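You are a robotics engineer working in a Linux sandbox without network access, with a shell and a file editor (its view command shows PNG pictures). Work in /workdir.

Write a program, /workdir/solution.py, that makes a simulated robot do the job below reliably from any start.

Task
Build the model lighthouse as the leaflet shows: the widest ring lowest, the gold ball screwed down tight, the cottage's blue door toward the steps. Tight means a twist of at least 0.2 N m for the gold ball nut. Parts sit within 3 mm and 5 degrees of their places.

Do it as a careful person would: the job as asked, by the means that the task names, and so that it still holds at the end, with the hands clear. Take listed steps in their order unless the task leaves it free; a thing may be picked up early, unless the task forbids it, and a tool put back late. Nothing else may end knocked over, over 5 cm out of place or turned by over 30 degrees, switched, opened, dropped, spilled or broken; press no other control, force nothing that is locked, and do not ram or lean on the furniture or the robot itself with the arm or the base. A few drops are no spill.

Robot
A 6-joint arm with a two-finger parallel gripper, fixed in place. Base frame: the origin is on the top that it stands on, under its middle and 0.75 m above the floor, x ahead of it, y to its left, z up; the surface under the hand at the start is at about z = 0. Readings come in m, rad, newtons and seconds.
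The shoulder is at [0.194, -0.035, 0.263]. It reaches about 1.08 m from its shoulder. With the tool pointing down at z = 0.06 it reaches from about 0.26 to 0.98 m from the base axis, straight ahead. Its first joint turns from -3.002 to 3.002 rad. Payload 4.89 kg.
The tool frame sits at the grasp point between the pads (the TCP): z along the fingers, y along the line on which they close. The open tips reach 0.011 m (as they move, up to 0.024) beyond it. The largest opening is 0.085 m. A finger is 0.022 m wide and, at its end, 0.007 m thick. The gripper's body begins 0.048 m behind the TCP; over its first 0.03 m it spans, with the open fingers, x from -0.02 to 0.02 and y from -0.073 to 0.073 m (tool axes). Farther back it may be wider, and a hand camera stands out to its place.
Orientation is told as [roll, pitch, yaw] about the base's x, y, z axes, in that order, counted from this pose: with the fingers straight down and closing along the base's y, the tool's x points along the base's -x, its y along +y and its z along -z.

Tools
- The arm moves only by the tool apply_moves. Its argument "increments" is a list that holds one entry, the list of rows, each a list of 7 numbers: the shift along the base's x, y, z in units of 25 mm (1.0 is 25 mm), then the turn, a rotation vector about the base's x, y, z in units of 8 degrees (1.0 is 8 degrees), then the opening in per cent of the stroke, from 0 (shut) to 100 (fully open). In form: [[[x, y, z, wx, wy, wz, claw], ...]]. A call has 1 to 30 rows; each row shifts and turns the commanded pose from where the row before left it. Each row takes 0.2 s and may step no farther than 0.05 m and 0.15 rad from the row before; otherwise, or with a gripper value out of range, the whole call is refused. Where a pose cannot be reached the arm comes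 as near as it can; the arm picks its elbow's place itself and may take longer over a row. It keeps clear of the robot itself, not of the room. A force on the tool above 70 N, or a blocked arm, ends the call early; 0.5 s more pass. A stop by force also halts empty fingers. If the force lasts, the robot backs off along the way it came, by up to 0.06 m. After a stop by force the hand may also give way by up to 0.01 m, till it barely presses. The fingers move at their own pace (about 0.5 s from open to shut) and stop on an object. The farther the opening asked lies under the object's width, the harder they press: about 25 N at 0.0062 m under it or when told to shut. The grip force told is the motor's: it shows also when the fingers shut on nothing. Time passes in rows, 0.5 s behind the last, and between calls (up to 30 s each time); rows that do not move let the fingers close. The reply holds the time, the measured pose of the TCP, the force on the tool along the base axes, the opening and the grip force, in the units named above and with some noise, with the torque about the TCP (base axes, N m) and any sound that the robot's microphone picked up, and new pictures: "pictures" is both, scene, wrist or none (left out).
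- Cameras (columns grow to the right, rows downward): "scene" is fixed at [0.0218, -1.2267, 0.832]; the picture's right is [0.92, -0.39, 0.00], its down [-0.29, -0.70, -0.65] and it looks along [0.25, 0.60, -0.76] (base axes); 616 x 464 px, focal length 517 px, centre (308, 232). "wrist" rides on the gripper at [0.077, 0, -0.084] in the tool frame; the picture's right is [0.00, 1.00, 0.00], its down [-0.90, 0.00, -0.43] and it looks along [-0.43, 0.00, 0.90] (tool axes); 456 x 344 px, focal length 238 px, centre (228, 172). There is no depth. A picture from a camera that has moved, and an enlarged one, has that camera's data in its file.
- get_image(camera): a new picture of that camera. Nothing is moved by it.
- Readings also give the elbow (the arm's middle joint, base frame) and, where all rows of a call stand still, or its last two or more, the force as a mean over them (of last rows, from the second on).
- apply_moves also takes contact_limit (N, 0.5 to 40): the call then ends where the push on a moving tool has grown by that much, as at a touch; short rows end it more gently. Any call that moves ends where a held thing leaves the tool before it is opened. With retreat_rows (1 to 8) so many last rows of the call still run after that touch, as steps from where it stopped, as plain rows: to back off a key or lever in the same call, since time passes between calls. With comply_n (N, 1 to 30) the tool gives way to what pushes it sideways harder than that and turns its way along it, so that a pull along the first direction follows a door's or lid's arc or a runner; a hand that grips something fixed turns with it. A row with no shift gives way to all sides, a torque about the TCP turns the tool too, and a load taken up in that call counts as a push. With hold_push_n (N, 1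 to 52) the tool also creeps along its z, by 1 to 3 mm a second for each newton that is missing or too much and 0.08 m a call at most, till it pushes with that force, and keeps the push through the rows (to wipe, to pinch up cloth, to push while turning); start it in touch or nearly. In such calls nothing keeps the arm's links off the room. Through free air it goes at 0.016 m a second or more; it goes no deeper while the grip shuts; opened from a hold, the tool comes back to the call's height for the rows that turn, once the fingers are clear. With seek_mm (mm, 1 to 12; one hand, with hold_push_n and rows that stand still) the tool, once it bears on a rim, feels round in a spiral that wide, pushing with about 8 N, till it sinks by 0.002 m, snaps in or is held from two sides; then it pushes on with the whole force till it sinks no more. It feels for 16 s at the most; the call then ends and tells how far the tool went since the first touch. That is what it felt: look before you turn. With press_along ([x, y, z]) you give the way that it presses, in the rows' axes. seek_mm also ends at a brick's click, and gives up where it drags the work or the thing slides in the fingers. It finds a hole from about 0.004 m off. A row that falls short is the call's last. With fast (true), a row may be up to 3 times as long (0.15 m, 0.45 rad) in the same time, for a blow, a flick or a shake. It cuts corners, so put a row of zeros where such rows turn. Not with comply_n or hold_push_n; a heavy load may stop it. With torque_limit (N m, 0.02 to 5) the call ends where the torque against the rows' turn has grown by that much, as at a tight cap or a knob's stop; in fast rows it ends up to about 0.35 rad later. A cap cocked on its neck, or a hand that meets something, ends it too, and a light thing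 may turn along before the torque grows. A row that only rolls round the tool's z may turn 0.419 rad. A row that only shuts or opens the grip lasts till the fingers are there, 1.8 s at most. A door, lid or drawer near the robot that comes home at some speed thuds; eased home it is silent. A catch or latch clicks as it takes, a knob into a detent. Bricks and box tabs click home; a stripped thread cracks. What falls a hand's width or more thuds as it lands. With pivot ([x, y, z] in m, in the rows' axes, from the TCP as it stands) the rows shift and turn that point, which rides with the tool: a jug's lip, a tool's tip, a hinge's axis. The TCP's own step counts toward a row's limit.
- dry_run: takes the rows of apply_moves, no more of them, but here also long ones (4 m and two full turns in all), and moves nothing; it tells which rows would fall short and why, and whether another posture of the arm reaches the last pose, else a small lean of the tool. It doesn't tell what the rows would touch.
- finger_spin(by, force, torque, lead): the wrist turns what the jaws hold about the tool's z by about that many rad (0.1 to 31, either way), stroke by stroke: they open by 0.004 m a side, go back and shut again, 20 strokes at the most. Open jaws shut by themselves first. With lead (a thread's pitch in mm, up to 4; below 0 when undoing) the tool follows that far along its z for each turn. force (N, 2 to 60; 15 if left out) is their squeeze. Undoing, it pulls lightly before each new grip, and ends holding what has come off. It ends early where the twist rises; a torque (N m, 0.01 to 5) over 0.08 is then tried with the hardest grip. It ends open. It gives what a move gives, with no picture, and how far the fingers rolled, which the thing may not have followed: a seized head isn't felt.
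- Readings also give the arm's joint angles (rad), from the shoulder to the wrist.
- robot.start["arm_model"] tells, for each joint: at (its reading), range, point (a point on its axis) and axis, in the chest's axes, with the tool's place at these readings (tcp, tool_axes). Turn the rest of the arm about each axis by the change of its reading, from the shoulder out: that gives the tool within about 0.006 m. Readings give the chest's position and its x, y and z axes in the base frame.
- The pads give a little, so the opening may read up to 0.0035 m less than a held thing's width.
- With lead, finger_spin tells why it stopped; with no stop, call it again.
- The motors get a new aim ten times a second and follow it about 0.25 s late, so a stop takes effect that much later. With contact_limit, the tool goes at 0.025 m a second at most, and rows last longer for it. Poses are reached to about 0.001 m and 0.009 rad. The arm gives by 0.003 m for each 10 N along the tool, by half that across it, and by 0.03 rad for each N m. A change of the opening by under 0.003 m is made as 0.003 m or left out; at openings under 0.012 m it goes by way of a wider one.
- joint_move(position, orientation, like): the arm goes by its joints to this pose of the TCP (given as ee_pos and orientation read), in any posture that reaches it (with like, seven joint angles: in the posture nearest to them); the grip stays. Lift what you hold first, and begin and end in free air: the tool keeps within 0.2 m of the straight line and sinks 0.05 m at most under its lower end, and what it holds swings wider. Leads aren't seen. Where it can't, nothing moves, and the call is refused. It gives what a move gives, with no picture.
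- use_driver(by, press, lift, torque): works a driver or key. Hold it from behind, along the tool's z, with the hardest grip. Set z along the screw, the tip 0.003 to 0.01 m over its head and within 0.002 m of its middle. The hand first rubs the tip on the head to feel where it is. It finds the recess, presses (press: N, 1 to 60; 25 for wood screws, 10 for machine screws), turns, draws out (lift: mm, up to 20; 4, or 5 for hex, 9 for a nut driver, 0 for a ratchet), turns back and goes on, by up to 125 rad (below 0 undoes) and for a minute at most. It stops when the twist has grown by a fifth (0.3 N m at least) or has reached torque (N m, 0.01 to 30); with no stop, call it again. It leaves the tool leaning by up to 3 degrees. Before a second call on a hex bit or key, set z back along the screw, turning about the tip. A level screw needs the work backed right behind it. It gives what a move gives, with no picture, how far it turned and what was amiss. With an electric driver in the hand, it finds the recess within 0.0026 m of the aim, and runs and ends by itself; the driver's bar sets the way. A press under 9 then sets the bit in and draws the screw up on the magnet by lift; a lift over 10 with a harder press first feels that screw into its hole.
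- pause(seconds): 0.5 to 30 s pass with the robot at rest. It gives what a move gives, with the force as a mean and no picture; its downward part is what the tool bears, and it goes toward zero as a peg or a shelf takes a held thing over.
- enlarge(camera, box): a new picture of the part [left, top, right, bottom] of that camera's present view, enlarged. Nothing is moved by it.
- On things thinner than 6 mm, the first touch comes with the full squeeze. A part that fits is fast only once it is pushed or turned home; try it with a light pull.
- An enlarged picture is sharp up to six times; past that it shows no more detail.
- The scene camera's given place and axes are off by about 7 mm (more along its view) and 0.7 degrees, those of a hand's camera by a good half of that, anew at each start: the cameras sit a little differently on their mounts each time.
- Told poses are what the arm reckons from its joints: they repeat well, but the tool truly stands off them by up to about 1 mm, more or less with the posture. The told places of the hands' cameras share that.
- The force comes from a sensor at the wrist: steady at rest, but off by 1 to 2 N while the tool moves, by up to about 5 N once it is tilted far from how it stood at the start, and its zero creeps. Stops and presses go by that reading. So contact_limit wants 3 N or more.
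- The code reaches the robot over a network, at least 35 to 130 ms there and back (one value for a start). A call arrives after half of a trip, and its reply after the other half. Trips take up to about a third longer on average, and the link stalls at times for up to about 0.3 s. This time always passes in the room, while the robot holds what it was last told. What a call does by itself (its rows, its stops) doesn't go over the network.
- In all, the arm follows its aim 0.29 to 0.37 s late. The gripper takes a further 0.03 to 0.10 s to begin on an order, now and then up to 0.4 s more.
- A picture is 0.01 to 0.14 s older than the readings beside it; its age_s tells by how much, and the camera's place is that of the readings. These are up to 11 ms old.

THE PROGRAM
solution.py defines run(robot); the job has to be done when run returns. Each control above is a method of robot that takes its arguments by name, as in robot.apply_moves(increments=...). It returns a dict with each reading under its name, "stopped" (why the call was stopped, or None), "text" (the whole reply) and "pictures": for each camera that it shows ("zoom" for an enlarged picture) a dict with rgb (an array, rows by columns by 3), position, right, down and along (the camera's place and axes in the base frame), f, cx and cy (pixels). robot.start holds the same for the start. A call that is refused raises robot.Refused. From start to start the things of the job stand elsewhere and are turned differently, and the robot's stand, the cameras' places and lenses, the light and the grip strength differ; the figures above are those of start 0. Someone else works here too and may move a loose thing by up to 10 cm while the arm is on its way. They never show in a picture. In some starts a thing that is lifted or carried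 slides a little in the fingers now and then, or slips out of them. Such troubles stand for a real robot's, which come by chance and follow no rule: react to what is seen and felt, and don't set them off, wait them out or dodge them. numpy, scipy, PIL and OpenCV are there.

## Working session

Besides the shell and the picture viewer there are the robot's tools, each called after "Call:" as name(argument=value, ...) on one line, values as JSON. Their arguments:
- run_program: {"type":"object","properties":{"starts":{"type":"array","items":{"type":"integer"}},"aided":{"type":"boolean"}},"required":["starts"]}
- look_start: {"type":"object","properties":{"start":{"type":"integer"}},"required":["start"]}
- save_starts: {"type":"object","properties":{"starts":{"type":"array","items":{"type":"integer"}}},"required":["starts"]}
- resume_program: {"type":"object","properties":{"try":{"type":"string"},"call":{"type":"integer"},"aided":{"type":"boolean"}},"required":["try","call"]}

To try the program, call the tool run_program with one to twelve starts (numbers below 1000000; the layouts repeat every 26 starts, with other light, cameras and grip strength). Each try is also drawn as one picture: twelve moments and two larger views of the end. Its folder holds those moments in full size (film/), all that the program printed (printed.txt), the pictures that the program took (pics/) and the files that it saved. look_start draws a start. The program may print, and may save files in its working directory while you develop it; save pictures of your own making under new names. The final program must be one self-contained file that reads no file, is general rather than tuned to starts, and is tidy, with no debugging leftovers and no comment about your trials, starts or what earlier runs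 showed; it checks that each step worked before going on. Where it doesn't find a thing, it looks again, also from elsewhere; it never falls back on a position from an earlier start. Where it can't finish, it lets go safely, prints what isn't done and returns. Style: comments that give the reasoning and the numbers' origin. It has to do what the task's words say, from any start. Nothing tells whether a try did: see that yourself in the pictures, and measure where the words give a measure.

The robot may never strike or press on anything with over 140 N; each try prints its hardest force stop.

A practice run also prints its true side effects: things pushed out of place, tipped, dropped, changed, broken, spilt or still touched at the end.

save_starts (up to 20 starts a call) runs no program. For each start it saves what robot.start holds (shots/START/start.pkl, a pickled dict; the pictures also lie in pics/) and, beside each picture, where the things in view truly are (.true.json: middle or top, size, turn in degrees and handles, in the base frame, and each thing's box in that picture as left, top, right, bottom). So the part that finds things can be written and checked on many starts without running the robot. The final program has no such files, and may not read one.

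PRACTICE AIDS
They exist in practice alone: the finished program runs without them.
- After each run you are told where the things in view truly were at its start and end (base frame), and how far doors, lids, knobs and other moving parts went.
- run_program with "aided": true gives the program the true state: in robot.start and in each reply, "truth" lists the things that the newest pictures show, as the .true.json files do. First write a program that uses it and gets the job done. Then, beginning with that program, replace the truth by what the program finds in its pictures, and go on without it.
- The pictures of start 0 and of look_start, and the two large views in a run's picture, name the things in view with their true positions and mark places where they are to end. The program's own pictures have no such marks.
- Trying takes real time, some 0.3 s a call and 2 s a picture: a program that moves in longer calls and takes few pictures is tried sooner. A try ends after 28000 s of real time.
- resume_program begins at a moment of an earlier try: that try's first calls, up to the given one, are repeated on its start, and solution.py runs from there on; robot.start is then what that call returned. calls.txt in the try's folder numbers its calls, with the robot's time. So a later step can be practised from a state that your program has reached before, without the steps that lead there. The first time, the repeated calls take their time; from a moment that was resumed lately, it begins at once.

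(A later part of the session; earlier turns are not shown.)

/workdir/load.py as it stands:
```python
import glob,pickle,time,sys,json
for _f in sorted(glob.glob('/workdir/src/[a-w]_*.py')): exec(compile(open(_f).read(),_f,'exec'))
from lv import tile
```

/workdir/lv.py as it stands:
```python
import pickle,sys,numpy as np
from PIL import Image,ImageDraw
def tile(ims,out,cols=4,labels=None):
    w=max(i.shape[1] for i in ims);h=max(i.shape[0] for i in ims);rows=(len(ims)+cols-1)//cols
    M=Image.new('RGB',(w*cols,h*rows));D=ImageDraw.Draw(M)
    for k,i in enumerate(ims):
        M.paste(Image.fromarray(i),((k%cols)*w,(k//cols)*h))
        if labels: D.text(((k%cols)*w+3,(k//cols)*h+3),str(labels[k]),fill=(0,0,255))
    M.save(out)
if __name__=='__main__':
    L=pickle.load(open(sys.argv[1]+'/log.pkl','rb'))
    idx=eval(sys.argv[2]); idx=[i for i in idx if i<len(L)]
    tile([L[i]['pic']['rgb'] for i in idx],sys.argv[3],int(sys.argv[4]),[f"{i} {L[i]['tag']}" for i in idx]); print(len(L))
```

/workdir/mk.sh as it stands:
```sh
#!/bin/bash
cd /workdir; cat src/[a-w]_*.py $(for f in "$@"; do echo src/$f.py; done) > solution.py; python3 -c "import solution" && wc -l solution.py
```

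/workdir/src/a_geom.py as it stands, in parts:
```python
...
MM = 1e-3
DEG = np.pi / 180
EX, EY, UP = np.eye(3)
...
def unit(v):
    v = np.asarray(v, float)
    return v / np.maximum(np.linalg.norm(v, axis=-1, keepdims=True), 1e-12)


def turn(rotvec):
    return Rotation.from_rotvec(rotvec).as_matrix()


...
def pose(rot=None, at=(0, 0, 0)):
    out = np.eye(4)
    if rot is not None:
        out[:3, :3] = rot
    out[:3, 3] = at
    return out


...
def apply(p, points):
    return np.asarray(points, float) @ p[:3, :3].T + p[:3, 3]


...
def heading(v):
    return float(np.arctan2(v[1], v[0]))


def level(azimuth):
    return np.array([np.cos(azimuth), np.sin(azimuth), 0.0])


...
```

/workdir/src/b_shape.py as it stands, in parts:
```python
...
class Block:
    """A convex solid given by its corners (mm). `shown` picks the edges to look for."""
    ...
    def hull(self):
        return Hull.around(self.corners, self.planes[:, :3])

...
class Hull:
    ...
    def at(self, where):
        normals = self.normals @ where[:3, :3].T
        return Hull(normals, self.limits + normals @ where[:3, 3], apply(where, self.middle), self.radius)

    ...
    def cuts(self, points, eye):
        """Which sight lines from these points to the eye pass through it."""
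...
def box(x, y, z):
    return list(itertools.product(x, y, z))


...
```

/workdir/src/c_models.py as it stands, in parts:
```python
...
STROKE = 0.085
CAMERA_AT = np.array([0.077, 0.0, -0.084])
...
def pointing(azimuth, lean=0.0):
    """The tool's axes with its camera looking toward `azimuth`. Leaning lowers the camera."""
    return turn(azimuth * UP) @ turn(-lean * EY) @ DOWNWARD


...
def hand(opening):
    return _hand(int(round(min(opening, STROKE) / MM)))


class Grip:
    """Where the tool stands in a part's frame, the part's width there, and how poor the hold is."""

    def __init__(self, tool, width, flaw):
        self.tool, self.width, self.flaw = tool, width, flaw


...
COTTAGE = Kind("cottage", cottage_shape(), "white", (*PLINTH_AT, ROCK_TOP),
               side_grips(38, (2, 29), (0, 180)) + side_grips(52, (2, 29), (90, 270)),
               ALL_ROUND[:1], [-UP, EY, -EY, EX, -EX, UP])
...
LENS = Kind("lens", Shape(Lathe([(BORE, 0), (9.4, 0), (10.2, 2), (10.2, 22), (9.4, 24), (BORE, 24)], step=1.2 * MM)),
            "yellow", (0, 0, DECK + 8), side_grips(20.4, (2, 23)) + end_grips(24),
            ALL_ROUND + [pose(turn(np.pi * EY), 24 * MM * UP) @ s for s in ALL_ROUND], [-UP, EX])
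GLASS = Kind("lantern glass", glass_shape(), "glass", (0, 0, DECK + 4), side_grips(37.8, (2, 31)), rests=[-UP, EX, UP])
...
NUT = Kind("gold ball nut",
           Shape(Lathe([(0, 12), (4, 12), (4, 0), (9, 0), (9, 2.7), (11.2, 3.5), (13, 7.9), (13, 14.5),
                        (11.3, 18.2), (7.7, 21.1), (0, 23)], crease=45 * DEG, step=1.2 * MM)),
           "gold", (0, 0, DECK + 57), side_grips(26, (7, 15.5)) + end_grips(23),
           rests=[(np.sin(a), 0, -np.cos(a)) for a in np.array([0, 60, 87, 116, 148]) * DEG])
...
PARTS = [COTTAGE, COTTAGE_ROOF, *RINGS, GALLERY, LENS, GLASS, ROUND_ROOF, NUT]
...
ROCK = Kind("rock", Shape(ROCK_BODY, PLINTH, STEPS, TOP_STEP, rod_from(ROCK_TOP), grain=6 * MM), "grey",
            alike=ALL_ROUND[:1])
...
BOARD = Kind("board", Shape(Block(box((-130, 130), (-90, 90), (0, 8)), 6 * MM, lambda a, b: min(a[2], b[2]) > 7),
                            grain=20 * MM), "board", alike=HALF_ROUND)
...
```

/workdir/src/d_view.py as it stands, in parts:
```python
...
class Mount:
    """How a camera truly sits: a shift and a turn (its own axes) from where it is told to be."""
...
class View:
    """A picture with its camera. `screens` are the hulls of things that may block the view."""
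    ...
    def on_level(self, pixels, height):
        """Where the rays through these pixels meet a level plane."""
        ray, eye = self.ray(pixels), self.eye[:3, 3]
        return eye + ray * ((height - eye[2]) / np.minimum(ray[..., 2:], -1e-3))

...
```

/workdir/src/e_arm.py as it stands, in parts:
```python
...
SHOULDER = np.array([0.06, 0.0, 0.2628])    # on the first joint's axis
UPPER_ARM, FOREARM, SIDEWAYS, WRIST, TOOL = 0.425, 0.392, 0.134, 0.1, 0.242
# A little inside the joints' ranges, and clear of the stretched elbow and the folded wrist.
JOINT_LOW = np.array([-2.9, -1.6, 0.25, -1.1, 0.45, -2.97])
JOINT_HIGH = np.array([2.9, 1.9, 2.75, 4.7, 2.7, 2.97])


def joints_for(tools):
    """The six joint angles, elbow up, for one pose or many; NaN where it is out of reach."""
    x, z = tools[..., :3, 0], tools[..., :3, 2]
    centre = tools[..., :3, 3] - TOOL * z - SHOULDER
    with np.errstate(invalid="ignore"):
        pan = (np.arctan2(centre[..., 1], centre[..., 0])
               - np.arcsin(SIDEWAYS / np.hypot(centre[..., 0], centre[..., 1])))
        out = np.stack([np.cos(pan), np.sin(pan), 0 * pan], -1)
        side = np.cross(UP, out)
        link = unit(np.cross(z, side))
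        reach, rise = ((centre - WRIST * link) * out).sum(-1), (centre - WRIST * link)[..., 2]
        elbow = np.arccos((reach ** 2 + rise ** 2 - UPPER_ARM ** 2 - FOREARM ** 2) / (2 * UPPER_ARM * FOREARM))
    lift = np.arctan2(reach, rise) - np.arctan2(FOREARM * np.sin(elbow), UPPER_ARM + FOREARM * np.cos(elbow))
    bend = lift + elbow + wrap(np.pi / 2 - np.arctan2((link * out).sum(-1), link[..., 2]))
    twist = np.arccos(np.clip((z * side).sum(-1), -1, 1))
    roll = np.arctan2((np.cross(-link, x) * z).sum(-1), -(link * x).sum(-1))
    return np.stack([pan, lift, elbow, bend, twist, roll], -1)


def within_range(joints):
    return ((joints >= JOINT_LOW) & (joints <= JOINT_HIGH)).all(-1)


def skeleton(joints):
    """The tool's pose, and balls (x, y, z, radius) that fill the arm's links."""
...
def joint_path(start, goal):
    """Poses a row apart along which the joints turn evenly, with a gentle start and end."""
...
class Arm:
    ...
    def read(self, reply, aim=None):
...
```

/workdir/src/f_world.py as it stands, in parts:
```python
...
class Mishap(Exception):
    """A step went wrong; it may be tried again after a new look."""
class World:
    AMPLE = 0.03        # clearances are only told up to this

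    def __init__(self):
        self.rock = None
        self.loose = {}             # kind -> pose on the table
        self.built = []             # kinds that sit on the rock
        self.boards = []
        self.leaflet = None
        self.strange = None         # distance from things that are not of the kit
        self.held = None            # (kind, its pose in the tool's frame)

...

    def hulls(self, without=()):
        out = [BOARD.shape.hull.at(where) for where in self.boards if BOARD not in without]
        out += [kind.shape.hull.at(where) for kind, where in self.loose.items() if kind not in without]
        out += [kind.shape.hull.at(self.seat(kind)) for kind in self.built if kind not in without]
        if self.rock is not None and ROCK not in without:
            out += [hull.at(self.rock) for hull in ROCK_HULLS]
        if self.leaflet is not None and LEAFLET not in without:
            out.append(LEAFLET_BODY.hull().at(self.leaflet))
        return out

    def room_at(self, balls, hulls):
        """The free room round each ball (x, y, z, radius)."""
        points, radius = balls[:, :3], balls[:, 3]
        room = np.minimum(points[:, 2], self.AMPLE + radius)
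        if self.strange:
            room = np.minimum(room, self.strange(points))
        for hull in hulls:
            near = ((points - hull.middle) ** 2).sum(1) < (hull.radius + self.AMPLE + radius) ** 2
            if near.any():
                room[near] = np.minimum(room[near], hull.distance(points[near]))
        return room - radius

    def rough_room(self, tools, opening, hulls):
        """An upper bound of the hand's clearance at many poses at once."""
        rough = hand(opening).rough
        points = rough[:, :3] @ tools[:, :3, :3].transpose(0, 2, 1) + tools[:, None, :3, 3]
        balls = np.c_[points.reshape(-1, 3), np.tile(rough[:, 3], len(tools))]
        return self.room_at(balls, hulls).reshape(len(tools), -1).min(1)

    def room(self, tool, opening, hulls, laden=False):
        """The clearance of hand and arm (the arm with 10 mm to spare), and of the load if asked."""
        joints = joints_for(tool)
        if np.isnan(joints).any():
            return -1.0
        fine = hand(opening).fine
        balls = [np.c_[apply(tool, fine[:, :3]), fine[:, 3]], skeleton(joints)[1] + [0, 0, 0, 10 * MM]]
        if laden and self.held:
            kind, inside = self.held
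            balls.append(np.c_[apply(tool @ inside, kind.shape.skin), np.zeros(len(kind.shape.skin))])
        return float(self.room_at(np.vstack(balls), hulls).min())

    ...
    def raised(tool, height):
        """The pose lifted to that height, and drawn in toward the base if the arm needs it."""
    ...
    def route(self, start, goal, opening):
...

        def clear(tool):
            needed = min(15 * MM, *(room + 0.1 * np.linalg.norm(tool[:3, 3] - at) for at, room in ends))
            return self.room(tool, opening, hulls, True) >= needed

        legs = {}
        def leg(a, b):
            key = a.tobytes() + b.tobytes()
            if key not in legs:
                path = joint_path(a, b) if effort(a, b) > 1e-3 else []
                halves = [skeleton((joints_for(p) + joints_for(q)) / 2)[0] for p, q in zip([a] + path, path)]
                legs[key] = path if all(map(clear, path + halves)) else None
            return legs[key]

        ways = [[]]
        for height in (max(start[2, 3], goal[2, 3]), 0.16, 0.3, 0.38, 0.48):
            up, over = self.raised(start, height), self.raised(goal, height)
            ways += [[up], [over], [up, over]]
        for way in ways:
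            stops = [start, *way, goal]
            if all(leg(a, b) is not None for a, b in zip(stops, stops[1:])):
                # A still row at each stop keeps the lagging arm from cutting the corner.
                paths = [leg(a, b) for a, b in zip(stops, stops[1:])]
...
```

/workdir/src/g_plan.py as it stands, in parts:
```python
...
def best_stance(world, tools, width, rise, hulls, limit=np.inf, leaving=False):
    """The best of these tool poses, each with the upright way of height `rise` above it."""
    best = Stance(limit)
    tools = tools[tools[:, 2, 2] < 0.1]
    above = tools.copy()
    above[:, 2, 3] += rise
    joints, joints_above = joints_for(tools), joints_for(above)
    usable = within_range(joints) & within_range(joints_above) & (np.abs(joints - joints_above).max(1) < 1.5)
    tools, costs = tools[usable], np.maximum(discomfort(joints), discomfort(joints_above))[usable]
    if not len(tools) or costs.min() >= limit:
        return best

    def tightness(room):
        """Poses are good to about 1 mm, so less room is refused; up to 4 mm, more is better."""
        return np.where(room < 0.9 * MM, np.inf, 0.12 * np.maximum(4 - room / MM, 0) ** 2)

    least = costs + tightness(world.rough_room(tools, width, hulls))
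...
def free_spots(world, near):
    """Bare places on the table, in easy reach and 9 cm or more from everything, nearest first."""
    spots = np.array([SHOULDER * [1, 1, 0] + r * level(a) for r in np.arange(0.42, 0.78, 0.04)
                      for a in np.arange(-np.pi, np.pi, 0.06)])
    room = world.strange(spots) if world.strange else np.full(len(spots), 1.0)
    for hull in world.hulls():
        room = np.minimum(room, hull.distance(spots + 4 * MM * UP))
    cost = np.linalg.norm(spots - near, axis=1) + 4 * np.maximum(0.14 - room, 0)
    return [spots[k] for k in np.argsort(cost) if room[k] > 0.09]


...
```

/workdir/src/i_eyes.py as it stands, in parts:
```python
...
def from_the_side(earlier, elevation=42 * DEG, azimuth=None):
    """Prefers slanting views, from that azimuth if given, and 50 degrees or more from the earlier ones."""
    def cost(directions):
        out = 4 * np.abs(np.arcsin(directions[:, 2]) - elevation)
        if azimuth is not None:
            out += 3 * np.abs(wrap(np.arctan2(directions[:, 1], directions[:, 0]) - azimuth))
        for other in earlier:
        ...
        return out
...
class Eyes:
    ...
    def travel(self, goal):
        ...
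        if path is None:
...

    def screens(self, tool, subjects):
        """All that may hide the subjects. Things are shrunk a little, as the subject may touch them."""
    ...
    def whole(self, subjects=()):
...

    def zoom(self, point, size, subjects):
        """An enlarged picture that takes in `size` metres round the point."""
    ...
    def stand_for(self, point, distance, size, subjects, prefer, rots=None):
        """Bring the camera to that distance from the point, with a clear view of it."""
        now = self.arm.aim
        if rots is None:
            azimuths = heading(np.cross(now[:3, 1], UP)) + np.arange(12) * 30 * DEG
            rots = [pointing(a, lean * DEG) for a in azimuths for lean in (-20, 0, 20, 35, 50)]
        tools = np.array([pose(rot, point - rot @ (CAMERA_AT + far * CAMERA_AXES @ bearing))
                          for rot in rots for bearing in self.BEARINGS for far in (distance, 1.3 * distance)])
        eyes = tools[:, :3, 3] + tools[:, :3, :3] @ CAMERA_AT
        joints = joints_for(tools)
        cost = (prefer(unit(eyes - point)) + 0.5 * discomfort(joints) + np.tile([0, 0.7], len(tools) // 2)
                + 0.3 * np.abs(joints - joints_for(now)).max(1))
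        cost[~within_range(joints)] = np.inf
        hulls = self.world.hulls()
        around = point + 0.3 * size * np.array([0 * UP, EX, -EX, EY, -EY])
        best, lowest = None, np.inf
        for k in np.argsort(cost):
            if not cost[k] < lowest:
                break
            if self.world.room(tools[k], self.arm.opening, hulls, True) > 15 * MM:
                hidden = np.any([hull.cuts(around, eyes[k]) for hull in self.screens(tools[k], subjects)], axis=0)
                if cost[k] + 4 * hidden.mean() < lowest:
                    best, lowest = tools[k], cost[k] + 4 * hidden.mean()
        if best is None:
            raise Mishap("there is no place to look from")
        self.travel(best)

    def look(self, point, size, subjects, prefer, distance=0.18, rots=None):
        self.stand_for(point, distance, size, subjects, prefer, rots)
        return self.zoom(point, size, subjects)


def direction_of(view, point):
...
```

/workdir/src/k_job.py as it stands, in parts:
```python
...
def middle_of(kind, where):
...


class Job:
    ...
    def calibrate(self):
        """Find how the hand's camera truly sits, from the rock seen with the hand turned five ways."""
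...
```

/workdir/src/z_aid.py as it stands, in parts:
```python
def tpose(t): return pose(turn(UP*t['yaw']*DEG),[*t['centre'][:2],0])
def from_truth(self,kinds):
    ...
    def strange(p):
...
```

View /workdir/v/a.png

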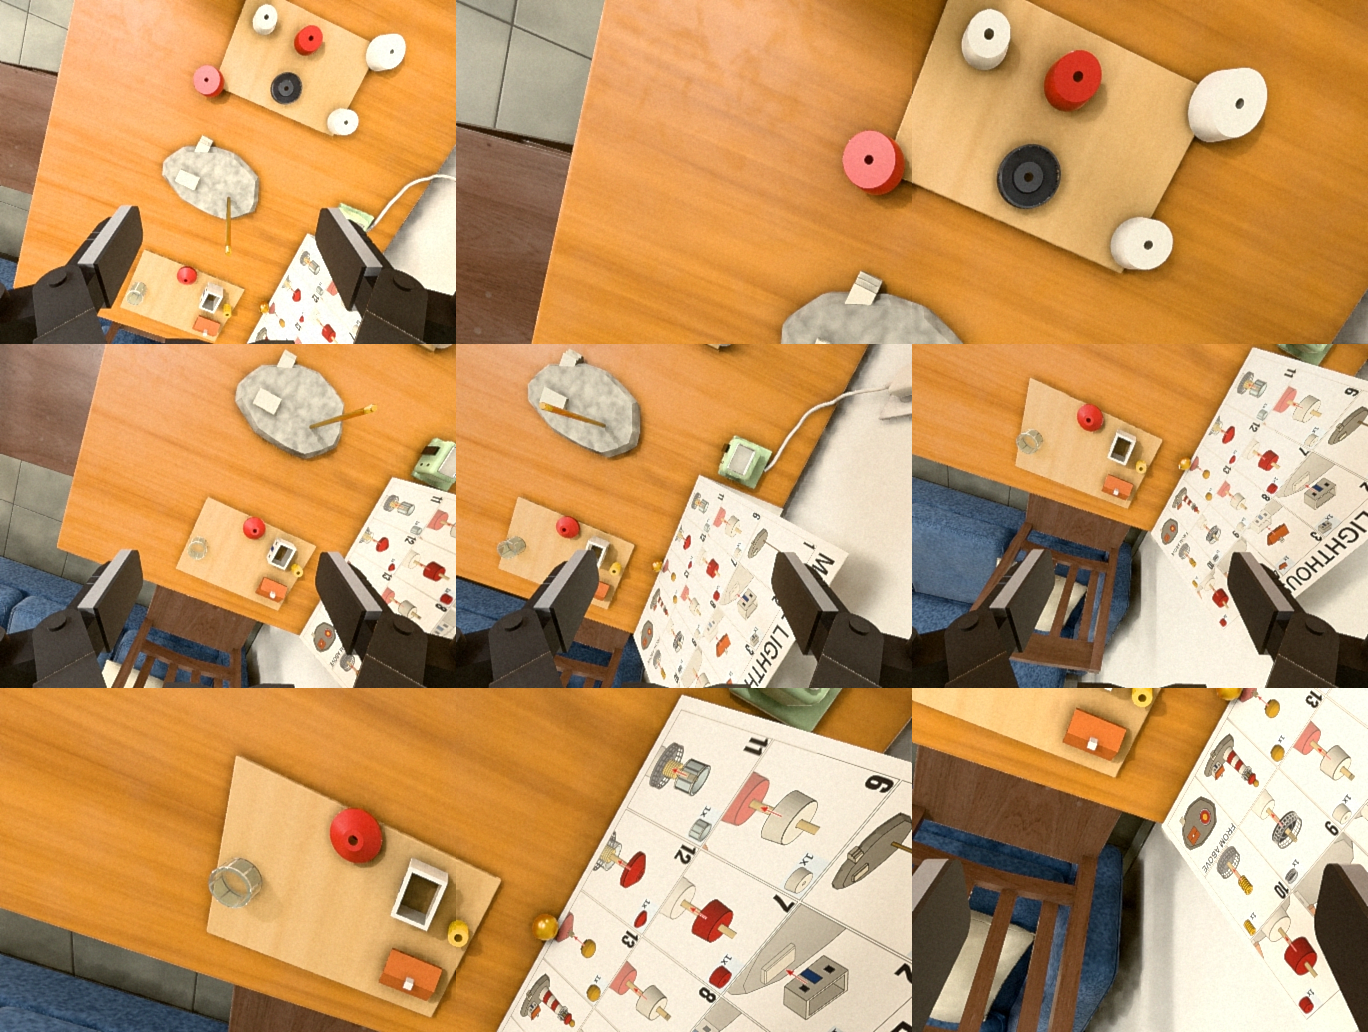

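```bash
cd /workdir && cat > t3.py <<'E'
exec(open('load.py').read())
np.set_printoptions(precision=3,suppress=True,linewidth=160)
# plate corners from scene pictures (pixel picks in the montage of starts 1, 22, 6)
for s,px in ((1,[(113,137),(236,121),(107,103),(113,149),(236,133),(126,127)]),(22,[(99,163),(173,77),(99,174),(173,89),(78,66),(17,128)]),(6,[(149,160),(149,174),(10,205),(8,185)])):
    st=pickle.load(open(f'shots/{s}/start.pkl','rb')); v=View(st['pictures']['scene'],Mount())
    for h in (0.06,0.1): print(s,h,v.on_level(np.array(px,float),h)[:,:2].round(2).tolist())
L=pickle.load(open('runs/009_start27/log.pkl','rb')); e=L['log'][-1]
print(e['loose']['cottage'],e['leaflet'])
E
python3 t3.py
```

```text
1 0.06 [[-0.14, -0.12], [0.15, -0.12], [-0.16, 0.08], [-0.14, -0.19], [0.14, -0.19], [-0.11, -0.08]]
1 0.1 [[-0.13, -0.21], [0.14, -0.21], [-0.15, -0.02], [-0.14, -0.27], [0.13, -0.27], [-0.11, -0.17]]
22 0.06 [[0.1, -0.16], [0.1, 0.2], [0.13, -0.19], [0.13, 0.15], [-0.18, 0.16], [-0.16, -0.12]]
22 0.1 [[0.14, -0.19], [0.14, 0.15], [0.16, -0.22], [0.16, 0.11], [-0.13, 0.12], [-0.11, -0.15]]
6 0.06 [[0.2, -0.16], [0.18, -0.21], [-0.09, -0.15], [-0.07, -0.08]]
6 0.1 [[0.18, -0.22], [0.16, -0.27], [-0.09, -0.22], [-0.08, -0.15]]
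[[-0.94   0.342  0.     0.29 ]
 [-0.342 -0.94   0.    -0.834]
 [ 0.     0.     1.     0.008]
 [ 0.     0.     0.     1.   ]] [[ 1.     0.     0.     0.373]
 [ 0.     1.     0.    -0.835]
 [ 0.     0.     1.     0.   ]
 [ 0.     0.     0.     1.   ]]
```

```bash
cd /workdir && python3 - <<'E'
s=open('src/e_arm.py').read()
s=s.replace("""# A little inside the joints' ranges, and clear of the stretched elbow and the folded wrist.
JOINT_LOW = np.array([-2.9, -1.6, 0.25, -1.1, 0.45, -2.97])""","""# A little inside the joints' ranges, and clear of the stretched elbow and the folded wrist.
# Below -1.9 rad of the first joint the elbow meets the post on the robot's stand.
JOINT_LOW = np.array([-1.85, -1.6, 0.25, -1.1, 0.45, -2.97])""")
s=s.replace('''def joints_for(tools):''','''STAND = [Block(box((-160, 160), (-150, 150), (0, 60))).hull(), Block(box((-30, 150), (-90, 90), (0, 340))).hull()]


def joints_for(tools):''').replace("2.7, 2.97])\n\n\nSTAND","2.7, 2.97])\nSTAND")
open('src/e_arm.py','w').write(s)

s=open('src/f_world.py').read()
s=s.replace("""        self.strange = None         # distance from things that are not of the kit
""","""        self.border = None          # the sides of the area that the kit takes up
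""")
s=s.replace("""    def hulls(self, without=()):
        out = [BOARD.shape.hull.at(where) for where in self.boards if BOARD not in without]
""","""    def draw_border(self):
        \"\"\"The convex area round the kit and the robot. What stands outside it is not known.\"\"\"
        points = [SHOULDER] + [where[:3, 3] for where in self.loose.values()]
        points += [apply(self.rock, ROCK.shape.middle) + 0.13 * level(a) for a in np.arange(12) * 30 * DEG]
        points += [corner for where in self.boards for corner in apply(where, BOARD.shape.outer)]
        self.border = ConvexHull(np.array(points)[:, :2]).equations

    def beyond_border(self, points):
        if self.border is None:
            return np.zeros(points.shape[:-1])
        return (points[..., :2] @ self.border[:, :2].T + self.border[:, 2]).max(-1)

    def hulls(self, without=()):
        out = STAND + [BOARD.shape.hull.at(where) for where in self.boards if BOARD not in without]
""")
s=s.replace("""        if self.strange:
            room = np.minimum(room, self.strange(points))
""","")
s=s.replace("""        return self.room_at(balls, hulls).reshape(len(tools), -1).min(1)
""","""        room = np.minimum(self.room_at(balls, hulls), self.OVERHANG - self.beyond_border(balls))
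        return room.reshape(len(tools), -1).min(1)
""")
s=s.replace("""        balls = [np.c_[apply(tool, fine[:, :3]), fine[:, 3]], skeleton(joints)[1] + [0, 0, 0, 10 * MM]]
""","""        balls = [np.c_[apply(tool, fine[:, :3]), fine[:, 3]], skeleton(joints)[1] + [0, 0, 0, 10 * MM]]
        border = self.OVERHANG - self.beyond_border(balls[0]).max()
""").replace("return float(self.room_at(np.vstack(balls), hulls).min())","return float(min(self.room_at(np.vstack(balls), hulls).min(), border))")
s=s.replace("""    AMPLE = 0.03        # clearances are only told up to this
""","""    AMPLE = 0.03        # clearances are only told up to this
    OVERHANG = 0.105    # how far the hand may stand out over the border: its half width and 3 cm
""")
s=s[:s.index("        ways = [[]]")]+'''        def ways():
            yield []
            for height in (max(start[2, 3], goal[2, 3]), 0.16, 0.3, 0.38):
                up, over = self.raised(start, height), self.raised(goal, height)
                yield from ([up], [over], [up, over])
            # Failing these, by way of any poses near the two ends.
            scatter = np.random.default_rng(0).normal(size=(2, 60, 6)) * [0.2, 0.25, 0.35, 0.3, 0.3, 0.4]
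            near = []
            for end, steps in zip((start, goal), scatter):
                tools = [skeleton(joints)[0] for joints in joints_for(end) + steps if within_range(joints)]
                tools = [tool for tool in tools if tool[2, 3] > end[2, 3] and clear(tool) and leg(end, tool)]
                near.append(tools[:8])
            yield from itertools.product(*near)

        for way in ways():
            stops = [start, *way, goal]
            if all(leg(a, b) is not None for a, b in zip(stops, stops[1:])):
                # A still row at each stop keeps the lagging arm from cutting the corner.
                paths = [leg(a, b) for a, b in zip(stops, stops[1:])]
                return [tool for path in paths for tool in path + path[-1:]]
        return None
'''
open('src/f_world.py','w').write(s)

s=open('src/g_plan.py').read()
s=s.replace("""    room = world.strange(spots) if world.strange else np.full(len(spots), 1.0)
""","""    room = 0.06 - world.beyond_border(spots)
""")
open('src/g_plan.py','w').write(s)

s=open('src/i_eyes.py').read()
a=s.index("        best, lowest = None, np.inf"); b=s.index("    def look(")
s=s[:a]+'''        chosen = []
        for k in np.argsort(cost):
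            if not cost[k] < min(chosen, default=[np.inf])[0]:
                break
            if self.world.room(tools[k], self.arm.opening, hulls, True) > 15 * MM:
                hidden = np.any([hull.cuts(around, eyes[k]) for hull in self.screens(tools[k], subjects)], axis=0)
                chosen.append((cost[k] + 4 * hidden.mean(), k))
        if not chosen:
            raise Mishap("there is no place to look from")
        self.travel(tools[min(chosen)[1]])

'''+s[b:]
open('src/i_eyes.py','w').write(s)
E
cat > t3.py <<'E'
exec(open('load.py').read())
np.set_printoptions(precision=3,suppress=True,linewidth=160)
L=pickle.load(open('runs/009_start27/log.pkl','rb')); e=L['log'][-1]
K={k.name:k for k in PARTS}
W=World(); W.rock=e['rock']; W.boards=e['boards']; W.leaflet=e['leaflet']; W.loose={K[n]:p for n,p in e['loose'].items()}; W.draw_border()
class A: pass
arm=A(); arm.aim=e['tool']; arm.opening=0.085; arm.robot=A(); arm.robot.start=L['start']
def follow(path):
    print(len(path),'rows'); print(np.array([np.r_[p[:3,3],joints_for(p),W.room(p,0.085,W.hulls())] for p in path])[::2]); arm.aim=path[-1]
arm.follow=follow
E_=Eyes(arm,W); spot=middle_of(COTTAGE,W.loose[COTTAGE]); wh=W.loose[COTTAGE]
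side=heading(wh[:3,1]*np.sign(wh[:3,1]@(SHOULDER-spot)))
print(W.room(arm.aim,0.085,W.hulls()))
t=time.time(); E_.stand_for(spot,0.18,0.1,[COTTAGE],from_the_side([UP],azimuth=side)); print(time.time()-t)
E
python3 t3.py
```

```text
-0.003812582147151952Traceback (most recent call last):
  File "/workdir/t3.py", line 14, in <module>
    t=time.time(); E_.stand_for(spot,0.18,0.1,[COTTAGE],from_the_side([UP],azimuth=side)); print(time.time()-t)
                   ~~~~~~~~~~~~^^^^^^^^^^^^^^^^^^^^^^^^^^^^^^^^^^^^^^^^^^^^^^^^^^^^^^^^^^
  File "/workdir/src/i_eyes.py", line 92, in stand_for
    self.travel(tools[min(chosen)[1]])
    ~~~~~~~~~~~^^^^^^^^^^^^^^^^^^^^^^^
  File "/workdir/src/i_eyes.py", line 39, in travel
    raise Mishap("there is no clear way for the arm")
Mishap: there is no clear way for the arm
```

```bash
cd /workdir && cat >> t3.py <<'E'
E
sed -i 's/^t=time.time(); E_.stand_for.*//' t3.py; cat >> t3.py <<'E'
def why(T):
    fine=hand(0.085).fine; hb=np.c_[apply(T,fine[:,:3]),fine[:,3]]; ab=skeleton(joints_for(T))[1]+[0,0,0,0.01]
    print(T[:3,3],joints_for(T),'border',W.OVERHANG-W.beyond_border(hb).max(),'hand',[round(W.room_at(hb,[h]).min(),3) for h in W.hulls()[-6:]],'arm',[round(W.room_at(ab,[h]).min(),3) for h in W.hulls()[-6:]])
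why(arm.aim)
def tr(goal):
    why(goal)
    for h in (0.16,0.3):
        up=W.raised(arm.aim,h); why(up)
        for p in joint_path(arm.aim,up): print('   ',W.room(p,0.085,W.hulls()))
E_.travel=tr
E_.stand_for(spot,0.18,0.1,[COTTAGE],from_the_side([UP],azimuth=side))
E
python3 t3.py
```

```text
-0.003812582147151952
[ 0.355 -0.854  0.119] [-1.386  1.251  0.409  1.659  1.573 -1.098] border -0.003812582147151952 hand [np.float64(0.03), np.float64(0.03), np.float64(0.03), np.float64(0.03), np.float64(0.03), np.float64(0.03)] arm [np.float64(0.03), np.float64(0.03), np.float64(0.03), np.float64(0.03), np.float64(0.03), np.float64(0.03)]
[ 0.186 -0.779  0.151] [-1.522  0.758  1.596  2.939  1.761  0.279] border 0.14538789523000611 hand [np.float64(0.03), np.float64(0.03), np.float64(0.03), np.float64(0.03), np.float64(0.03), np.float64(0.03)] arm [np.float64(0.03), np.float64(0.03), np.float64(0.03), np.float64(0.03), np.float64(0.03), np.float64(0.03)]
[ 0.355 -0.854  0.16 ] [-1.386  1.239  0.329  1.567  1.573 -1.098] border -0.003812582147151952 hand [np.float64(0.03), np.float64(0.03), np.float64(0.03), np.float64(0.03), np.float64(0.03), np.float64(0.03)] arm [np.float64(0.03), np.float64(0.03), np.float64(0.03), np.float64(0.03), np.float64(0.03), np.float64(0.03)]
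    -0.0039160815268509536
    -0.0038125821471518967
[ 0.336 -0.797  0.3  ] [-1.397  0.936  0.566  1.501  1.573 -1.109] border 0.019343222863835344 hand [np.float64(0.03), np.float64(0.03), np.float64(0.03), np.float64(0.03), np.float64(0.03), np.float64(0.03)] arm [np.float64(0.03), np.float64(0.03), np.float64(0.03), np.float64(0.03), np.float64(0.03), np.float64(0.03)]
    -0.001986401837227522
    0.0020069595976112825
    0.004490988537940596
    0.0029943208008672423
    0.001390910146240723
    0.0005516953601816671
```

```bash
cd /workdir && python3 - <<'E'
s=open('src/f_world.py').read()
s=s.replace("""        border = self.OVERHANG - self.beyond_border(balls[0]).max()
""","").replace("return float(min(self.room_at(np.vstack(balls), hulls).min(), border))","return float(self.room_at(np.vstack(balls), hulls).min())")
s=s.replace("""        room = np.minimum(self.room_at(balls, hulls), self.OVERHANG - self.beyond_border(balls))
        return room.reshape(len(tools), -1).min(1)
""","""        return self.room_at(balls, hulls).reshape(len(tools), -1).min(1)
""")
s=s.replace("    OVERHANG = 0.105    # how far the hand may stand out over the border: its half width and 3 cm\n","    OVERHANG = 0.095    # how far the hand may stand out over the border: its half width and 2 cm\n")
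s=s.replace("""        self.border = ConvexHull""","""        points += list(apply(self.leaflet, [-0.21 * EY, 0.21 * EY]))
        self.border = ConvexHull""")
s=s.replace("""    def hulls(self, without=()):""","""    def overhang(self, tools):
        \"\"\"How far the hand stands out over the border, at one pose or many.\"\"\"
        return self.beyond_border(HAND_CORNERS @ np.swapaxes(tools[..., :3, :], -1, -2)).max(-1)

    def hulls(self, without=()):""")
s=s.replace("""            return self.room(tool, opening, hulls, True) >= needed
""","""            return self.overhang(tool) < overhang and self.room(tool, opening, hulls, True) >= needed
""").replace("""
        def clear(tool):""","""        overhang = max(self.OVERHANG, self.overhang(start)) + 0.05      # the way bulges beyond its ends

        def clear(tool):""")
open('src/f_world.py','w').write(s)
s=open('src/c_models.py').read()
s=s.replace('''class Grip:''','''HAND_CORNERS = np.array([(*p, 1) for p in hand(STROKE).rough[ConvexHull(hand(STROKE).rough[:, :3]).vertices, :3]])


class Grip:''')
open('src/c_models.py','w').write(s)
s=open('src/g_plan.py').read()
s=s.replace("""    tools, costs = tools[usable]""","""    usable &= world.overhang(tools) < world.OVERHANG
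    tools, costs = tools[usable]""")
open('src/g_plan.py','w').write(s)
s=open('src/i_eyes.py').read()
s=s.replace("cost[~within_range(joints)] = np.inf","cost[~within_range(joints) | (self.world.overhang(tools) > self.world.OVERHANG)] = np.inf")
open('src/i_eyes.py','w').write(s)
E
python3 - <<'E'
s=open('/workdir/t3.py').read()
s=s[:s.index('def why')]+"t=time.time(); E_.stand_for(spot,0.18,0.1,[COTTAGE],from_the_side([UP],azimuth=side)); print(time.time()-t,len(HAND_CORNERS))\n"
exec(s)
E
cat > src/z_t.py <<'E'
def unwind(self):
    q=joints_for(self.arm.tool)
    if q[0]<JOINT_LOW[0]+0.02:
        q[0]=JOINT_LOW[0]+0.02; self.arm.follow(joint_path(self.arm.aim,skeleton(q)[0]))
def build(self):
    W=self.world; E=self.eyes; unwind(self)
    sc=View(self.robot.start['pictures']['scene'],Mount()); mid=sc.on_level(sc.centre,0)
    out=unit((mid-SHOULDER)*[1,1,0])
    E.travel(W.raised(self.arm.aim,0.42))
    def survey():
        for d,s in ((-0.2,1),(0.08,1),(0.08,-1),(-0.2,-1)):
            rot=pointing(heading(out)+s*np.pi/2)
            E.travel(W.raised(pose(rot,mid+d*out+0.5*UP-rot@CAMERA_AT),0.4)); E.whole()
    survey()
    self.robot.get_image(camera='scene')
    W.rock=tpose(TRUTH['grey model rock'])@pose(None,[-0.044,0.0176,0])
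    from_truth(self,PARTS)
    W.boards=[tpose(t) for n,t in TRUTH.items() if 'board' in n]
    t=TRUTH['lighthouse leaflet']; c=np.array(t['centre'])
    W.leaflet=pose(turn(UP*(t['yaw']+90)*DEG),[*c[:2],0])@pose(None,[-0.0965,0,0]); W.draw_border()
    self.calibrate()
    def scan(b):
        E.stand_for(b[:3,3],0.33,0.2,PARTS,from_above); v=E.whole(PARTS)
        for k,p in W.loose.items():
            if np.linalg.norm(p[:2,3]-b[:2,3])<0.26: CUR[0]=k.name; E.zoom(middle_of(k,p),0.11,PARTS)
    for b in W.boards: scan(b)
    def inspect(kind):
        spot = middle_of(kind, W.loose[kind]); CUR[0]=kind.name
        size = 2 * kind.shape.radius + 0.03
        views = [self.eyes.look(spot, size, [kind], from_above)]
        views.append(self.eyes.look(spot, size, [kind], from_the_side([direction_of(views[0], spot)])))
        if kind is NUT: self.eyes.look(spot, size, [kind], from_the_side([direction_of(v, spot) for v in views]))
    for n,k in NAMES.items():
        if k in (NUT,LENS,GLASS) or TRUTH[n]['tilt']>4:
            try: inspect(k)
            except Mishap as m: print(k,m)
Job.build=build
note=lambda *a:None
E
./mk.sh y_dev z_aid z_t
```

```text
0.007932237329168965
1753 solution.pyTraceback (most recent call last):
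  File "<stdin>", line 3, in <module>
  File "<string>", line 15, in <module>
  File "/workdir/src/i_eyes.py", line 92, in stand_for
    self.travel(tools[min(chosen)[1]])
    ~~~~~~~~~~~^^^^^^^^^^^^^^^^^^^^^^^
  File "/workdir/src/i_eyes.py", line 39, in travel
    raise Mishap("there is no clear way for the arm")
Mishap: there is no clear way for the arm
```

Call:
run_program(starts=[27,29,40,31], aided=true)

```text
start 27: the program ran to its end; ended at 25 s after 20 calls; force stops 0; side effects: none; picture: runs/014_start27/film.png
truly, at the start (base frame, m): grey model rock middle [0.099, -0.668, 0.112], turned -136.0 degrees; widest white tower ring middle [0.31, -0.246, 0.021], turned 117.0 degrees; wide red tower ring middle [0.072, -0.379, 0.021], turned -101.0 degrees; middle white tower ring middle [0.335, -0.351, 0.019], turned 86.0 degrees; narrow red tower ring middle [0.196, -0.282, 0.021], turned -89.0 degrees; narrowest white tower ring middle [0.081, -0.298, 0.021], turned -32.0 degrees; gallery middle [0.197, -0.37, 0.016], turned -89.0 degrees; yellow lens middle [0.221, -0.947, 0.02], turned 178.0 degrees; lantern glass middle [0.11, -0.95, 0.024], turned -90.0 degrees; round red roof middle [0.178, -0.858, 0.019], turned -180.0 degrees; white cottage middle [0.29, -0.834, 0.023], turned -160.0 degrees; cottage roof middle [0.298, -0.937, 0.025], turned -86.0 degrees; gold ball nut middle [0.003, -0.896, 0.013], turned -100.0 degrees; mosquito mat heater plug middle [0.588, -0.4, 0.15], turned -90.0 degrees; mosquito mat heater cord middle [0.546, -0.45, 0.027]; lighthouse ring board middle [0.196, -0.326, 0.004], turned -89.0 degrees
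truly, at the end (base frame, m): grey model rock middle [0.099, -0.668, 0.112], turned -136.0 degrees; wide red tower ring middle [0.072, -0.379, 0.021], turned -101.0 degrees; narrow red tower ring middle [0.196, -0.282, 0.021], turned -89.0 degrees; narrowest white tower ring middle [0.081, -0.298, 0.021], turned -32.0 degrees; gallery middle [0.197, -0.37, 0.016], turned -89.0 degrees; yellow lens middle [0.221, -0.947, 0.02], turned 178.0 degrees; lantern glass middle [0.11, -0.95, 0.024], turned -90.0 degrees; round red roof middle [0.178, -0.858, 0.019], turned -180.0 degrees; white cottage middle [0.29, -0.834, 0.023], turned -160.0 degrees; cottage roof middle [0.298, -0.937, 0.025], turned -86.0 degrees; gold ball nut middle [0.003, -0.896, 0.013], turned -100.0 degrees; lighthouse leaflet middle [0.47, -0.835, 0.133], turned -90.0 degrees; mosquito heater switch middle [0.41, -0.56, 0.025], turned to -7.0 degrees (shut -7.0, open 7.0); lighthouse parts board middle [0.2, -0.91, 0.004], turned -90.0 degrees; mosquito mat heater middle [0.458, -0.57, 0.028], turned -90.0 degrees; mosquito mat heater cord middle [0.546, -0.45, 0.027]
truly, parts that move: mosquito heater switch turns from -7 (shut) to 7 (open) degrees: -7 at the start, -7 to -7 on the way, -7 at the end
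Traceback (most recent call last):
  File "solution.py", line 1675, in run
    try: _run(spy)
         ~~~~^^^^^
  File "solution.py", line 1635, in run
    Job(robot).build()
    ~~~~~~~~~~~~~~~~^^
  File "solution.py", line 1736, in build
    self.calibrate()
    ~~~~~~~~~~~~~~^^
  File "solution.py", line 1356, in calibrate
    eyes.stand_for(middle if distance > 0.3 else plinth, distance, 0.06, [ROCK], from_the_side([], 62 * DEG), rots)
    ~~~~~~~~~~~~~~^^^^^^^^^^^^^^^^^^^^^^^^^^^^^^^^^^^^^^^^^^^^^^^^^^^^^^^^^^^^^^^^^^^^^^^^^^^^^^^^^^^^^^^^^^^^^^^^^
  File "solution.py", line 1302, in stand_for
    self.travel(tools[min(chosen)[1]])
    ~~~~~~~~~~~^^^^^^^^^^^^^^^^^^^^^^^
  File "solution.py", line 1249, in travel
    raise Mishap("there is no clear way for the arm")
<run_path>.Mishap: there is no clear way for the arm

END call 20 t 24.8

start 29: the program ran to its end; ended at 46 s after 38 calls; force stops 0; side effects: none; picture: runs/014_start29/film.png
truly, at the start (base frame, m): grey model rock middle [0.185, -0.619, 0.112], turned -98.0 degrees; widest white tower ring middle [0.391, -0.222, 0.019], turned 72.0 degrees; wide red tower ring middle [0.173, -0.325, 0.021], turned 94.0 degrees; middle white tower ring middle [0.343, -0.351, 0.021], turned -97.0 degrees; narrow red tower ring middle [0.241, -0.235, 0.021], turned 113.0 degrees; narrowest white tower ring middle [0.146, -0.232, 0.021], turned 69.0 degrees; gallery middle [0.248, -0.311, 0.016], turned -93.0 degrees; yellow lens middle [0.15, -0.75, 0.009], turned 180.0 degrees; lantern glass middle [0.144, -0.825, 0.024], turned 159.0 degrees; round red roof middle [0.221, -0.835, 0.019], turned 165.0 degrees; white cottage middle [0.35, -0.787, 0.023], turned -138.0 degrees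; cottage roof middle [0.335, -0.902, 0.025], turned 0.0 degrees; gold ball nut middle [0.269, -0.909, 0.02], turned -143.0 degrees
truly, at the end (base frame, m): grey model rock middle [0.185, -0.619, 0.112], turned -98.0 degrees; widest white tower ring middle [0.391, -0.222, 0.019], turned 72.0 degrees; wide red tower ring middle [0.173, -0.325, 0.021], turned 94.0 degrees; middle white tower ring middle [0.343, -0.351, 0.021], turned -97.0 degrees; narrow red tower ring middle [0.241, -0.235, 0.021], turned 113.0 degrees; narrowest white tower ring middle [0.146, -0.232, 0.021], turned 69.0 degrees; gallery middle [0.248, -0.311, 0.016], turned -93.0 degrees; yellow lens middle [0.15, -0.75, 0.009], turned 180.0 degrees; lantern glass middle [0.144, -0.825, 0.024], turned 159.0 degrees; round red roof middle [0.221, -0.835, 0.019], turned 165.0 degrees; white cottage middle [0.35, -0.787, 0.023], turned -138.0 degrees; cottage roof middle [0.335, -0.902, 0.025], turned 0.0 degrees; gold ball nut middle [0.269, -0.909, 0.02], turned -143.0 degrees; lighthouse ring board middle [0.25, -0.267, 0.004], turned -93.0 degrees; mosquito heater switch middle [0.46, -0.51, 0.025], turned to -7.0 degrees (shut -7.0, open 7.0); mosquito mat heater cord middle [0.596, -0.4, 0.027]
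truly, parts that move: mosquito heater switch turns from -7 (shut) to 7 (open) degrees: -7 at the start, -7 to -7 on the way, -7 at the end; desk fan speed dial turns from 0 (shut) to 120 (open) degrees: 0 at the start, 0 to 0 on the way, 0 at the end
lens there is no clear way for the arm
lantern glass there is no clear way for the arm
gold ball nut there is no clear way for the arm
END call 38 t 46.0

start 40: the program ran to its end; ended at 81 s after 53 calls; force stops 0; side effects: none; picture: runs/014_start40/film.png
truly, at the start (base frame, m): grey model rock middle [0.222, -0.578, 0.112], turned -132.0 degrees; widest white tower ring middle [0.386, -0.217, 0.021], turned -22.0 degrees; wide red tower ring middle [0.196, -0.329, 0.021], turned -93.0 degrees; middle white tower ring middle [0.418, -0.368, 0.019], turned 40.0 degrees; narrow red tower ring middle [0.285, -0.245, 0.021], turned -93.0 degrees; narrowest white tower ring middle [0.2, -0.241, 0.021], turned -93.0 degrees; gallery middle [0.281, -0.333, 0.016], turned -93.0 degrees; yellow lens middle [0.241, -0.773, 0.02], turned -94.0 degrees; lantern glass middle [0.179, -0.846, 0.024], turned 111.0 degrees; round red roof middle [0.295, -0.868, 0.019], turned -88.0 degrees; white cottage middle [0.4, -0.76, 0.021], turned -120.0 degrees; cottage roof middle [0.385, -0.902, 0.025], turned 0.0 degrees; gold ball nut middle [0.387, -0.831, 0.02], turned -120.0 degrees; lighthouse ring board middle [0.283, -0.289, 0.004], turned -93.0 degrees; mosquito heater switch middle [0.51, -0.51, 0.025], turned to -7.0 degrees (shut -7.0, open 7.0); mosquito mat heater plug middle [0.688, -0.35, 0.15], turned -90.0 degrees
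truly, at the end (base frame, m): grey model rock middle [0.222, -0.578, 0.112], turned -132.0 degrees; widest white tower ring middle [0.386, -0.217, 0.021], turned -22.0 degrees; wide red tower ring middle [0.196, -0.329, 0.021], turned -93.0 degrees; middle white tower ring middle [0.418, -0.368, 0.019], turned 40.0 degrees; narrowest white tower ring middle [0.2, -0.241, 0.021], turned -93.0 degrees; gallery middle [0.281, -0.333, 0.016], turned -93.0 degrees; yellow lens middle [0.241, -0.773, 0.02], turned -94.0 degrees; lantern glass middle [0.179, -0.846, 0.024], turned 111.0 degrees; round red roof middle [0.295, -0.868, 0.019], turned -88.0 degrees; white cottage middle [0.4, -0.76, 0.021], turned -120.0 degrees; cottage roof middle [0.385, -0.902, 0.025], turned 0.0 degrees; gold ball nut middle [0.387, -0.831, 0.02], turned -120.0 degrees; lighthouse leaflet middle [0.57, -0.785, 0.133], turned -90.0 degrees; lighthouse parts board middle [0.3, -0.86, 0.004], turned -90.0 degrees; mosquito heater switch middle [0.51, -0.51, 0.025], turned to -7.0 degrees (shut -7.0, open 7.0); mosquito mat heater middle [0.558, -0.52, 0.028], turned -90.0 degrees
truly, parts that move: mosquito heater switch turns from -7 (shut) to 7 (open) degrees: -7 at the start, -7 to -7 on the way, -7 at the end; desk fan vanes turns from 0 (shut) to 180 (open) degrees: 0 at the start, 0 to 0 on the way, 0 at the end
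lens there is no clear way for the arm
lantern glass there is no clear way for the arm
gold ball nut there is no clear way for the arm
END call 53 t 80.6

start 31: the program ran to its end; ended at 86 s after 64 calls; force stops 0; side effects: none; picture: runs/014_start31/film.png
truly, at the start (base frame, m): grey model rock middle [0.628, -0.264, 0.112], turned 98.0 degrees; widest white tower ring middle [0.52, 0.106, 0.019], turned 114.0 degrees; wide red tower ring middle [0.379, -0.124, 0.021], turned -52.0 degrees; middle white tower ring middle [0.565, -0.008, 0.021], turned -66.0 degrees; narrow red tower ring middle [0.405, -0.011, 0.021], turned 58.0 degrees; narrowest white tower ring middle [0.347, -0.043, 0.021], turned -45.0 degrees; gallery middle [0.488, -0.058, 0.016], turned 128.0 degrees; yellow lens middle [0.848, -0.427, 0.02], turned -43.0 degrees; lantern glass middle [0.762, -0.514, 0.024], turned -150.0 degrees; round red roof middle [0.885, -0.342, 0.019], turned 177.0 degrees; white cottage middle [0.698, -0.459, 0.022], turned 23.0 degrees; cottage roof middle [0.938, -0.398, 0.025], turned 42.0 degrees; gold ball nut middle [0.823, -0.393, 0.02], turned -136.0 degrees; lighthouse ring board middle [0.438, -0.014, 0.004], turned -45.0 degrees; mosquito heater switch middle [0.757, -0.035, 0.025], turned to -7.0 degrees (shut -7.0, open 7.0)
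truly, at the end (base frame, m): grey model rock middle [0.628, -0.264, 0.112], turned 98.0 degrees; widest white tower ring middle [0.52, 0.106, 0.019], turned 114.0 degrees; wide red tower ring middle [0.379, -0.124, 0.021], turned -52.0 degrees; middle white tower ring middle [0.565, -0.008, 0.021], turned -66.0 degrees; narrow red tower ring middle [0.405, -0.011, 0.021], turned 58.0 degrees; narrowest white tower ring middle [0.347, -0.043, 0.021], turned -45.0 degrees; gallery middle [0.488, -0.058, 0.016], turned 128.0 degrees; yellow lens middle [0.848, -0.427, 0.02], turned -43.0 degrees; lantern glass middle [0.762, -0.514, 0.024], turned -150.0 degrees; round red roof middle [0.885, -0.342, 0.019], turned 177.0 degrees; cottage roof middle [0.897, -0.455, 0.025], turned 42.0 degrees; gold ball nut middle [0.823, -0.393, 0.02], turned -136.0 degrees; lighthouse parts board middle [0.846, -0.423, 0.004], turned -48.0 degrees; lighthouse leaflet middle [0.998, -0.188, 0.133], turned -44.0 degrees
truly, parts that move: mosquito heater switch turns from -7 (shut) to 7 (open) degrees: -7 at the start, -7 to -7 on the way, -7 at the end; desk fan speed dial turns from 0 (shut) to 120 (open) degrees: 0 at the start, 0 to 0 on the way, 0 at the end
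   #44 TRUTH moved desk fan [0.328, 0.358, 0.2] -> [0.317, 0.365, 0.205] yaw -30.0 -30.0 tilt 4
   #48 TRUTH moved cottage roof [0.938, -0.398, 0.025] -> [0.897, -0.455, 0.025] yaw 42.0 42.0 tilt 0
END call 64 t 85.7
```

```bash
cd /workdir && cat > t3.py <<'E'
exec(open('load.py').read())
np.set_printoptions(precision=3,suppress=True,linewidth=160)
L=pickle.load(open('runs/014_start31/log.pkl','rb'))
for n,name,kw,r in L['calls'][26:50]:
    if name=='apply_moves': print(n,len(kw['increments'][0]),r['ee_pos'],r['orientation'],r['joint angles'],r['stopped'])
es=[e for e in L['log'] if 36<e['n']<49]
for e in es: print(e['n'],e['kind'],e['stack'][:2],[(t['centre'],t['tilt']) for t in e['truth'] if t['name']=='desk fan'])
print([t for e in L['log'] for t in e['truth'] if t['name']=='desk fan'][0])
ims=[cv2.imdecode(e['pic']['rgb'],1) for e in L['log'] if 'survey' in e['stack'] or e['stack'][0]=='whole']
tile(ims,'v/a.png',3)
E
python3 t3.py
```

```text
27 13 [0.4537, 0.0449, 0.2455] [-0.004, -0.002, 1.306] [-0.232, -0.161, 0.0, 2.251, 2.096, 1.569, -1.538] None
35 16 [0.8298, -0.364, 0.2247] [0.003, 0.348, 1.834] [-0.531, 0.848, 0.0, 1.025, 2.122, 1.813, -2.395] None
43 23 [0.5579, 0.0687, 0.0962] [0.001, 0.352, -0.785] [-0.227, 0.449, 0.0, 1.967, 2.114, 1.384, 0.532] None
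45 12 [0.4376, 0.0756, 0.1155] [0.009, -0.609, -1.318] [0.208, 0.291, 0.0, 2.443, 2.777, 2.178, 1.51] None
47 19 [0.7972, -0.4411, 0.0943] [-0.004, 0.349, -2.88] [-0.782, 0.984, 0.0, 1.105, 2.267, 1.269, 2.126] None
49 17 [0.9362, -0.4115, 0.1126] [-0.004, -0.612, -1.306] [-0.471, 1.292, 0.0, 0.569, 2.299, 2.012, 0.737] None
37 lens ['zoom', 'scan'] []
38 lantern glass ['zoom', 'scan'] []
39 round roof ['zoom', 'scan'] []
40 cottage ['zoom', 'scan'] []
41 cottage roof ['zoom', 'scan'] []
42 gold ball nut ['zoom', 'scan'] []
44 widest white ring ['zoom', 'look'] []
46 widest white ring ['zoom', 'look'] [([0.317, 0.365, 0.205], 4)]
48 lens ['zoom', 'look'] []
{'name': 'desk fan', 'centre': [0.317, 0.365, 0.205], 'size': [0.268, 0.22, 0.399], 'yaw': -30.0, 'tilt': 4, 'foot_top_z': [-0.004, 0.413], 'handles': [[0.318, 0.359, 0.143]]}
```

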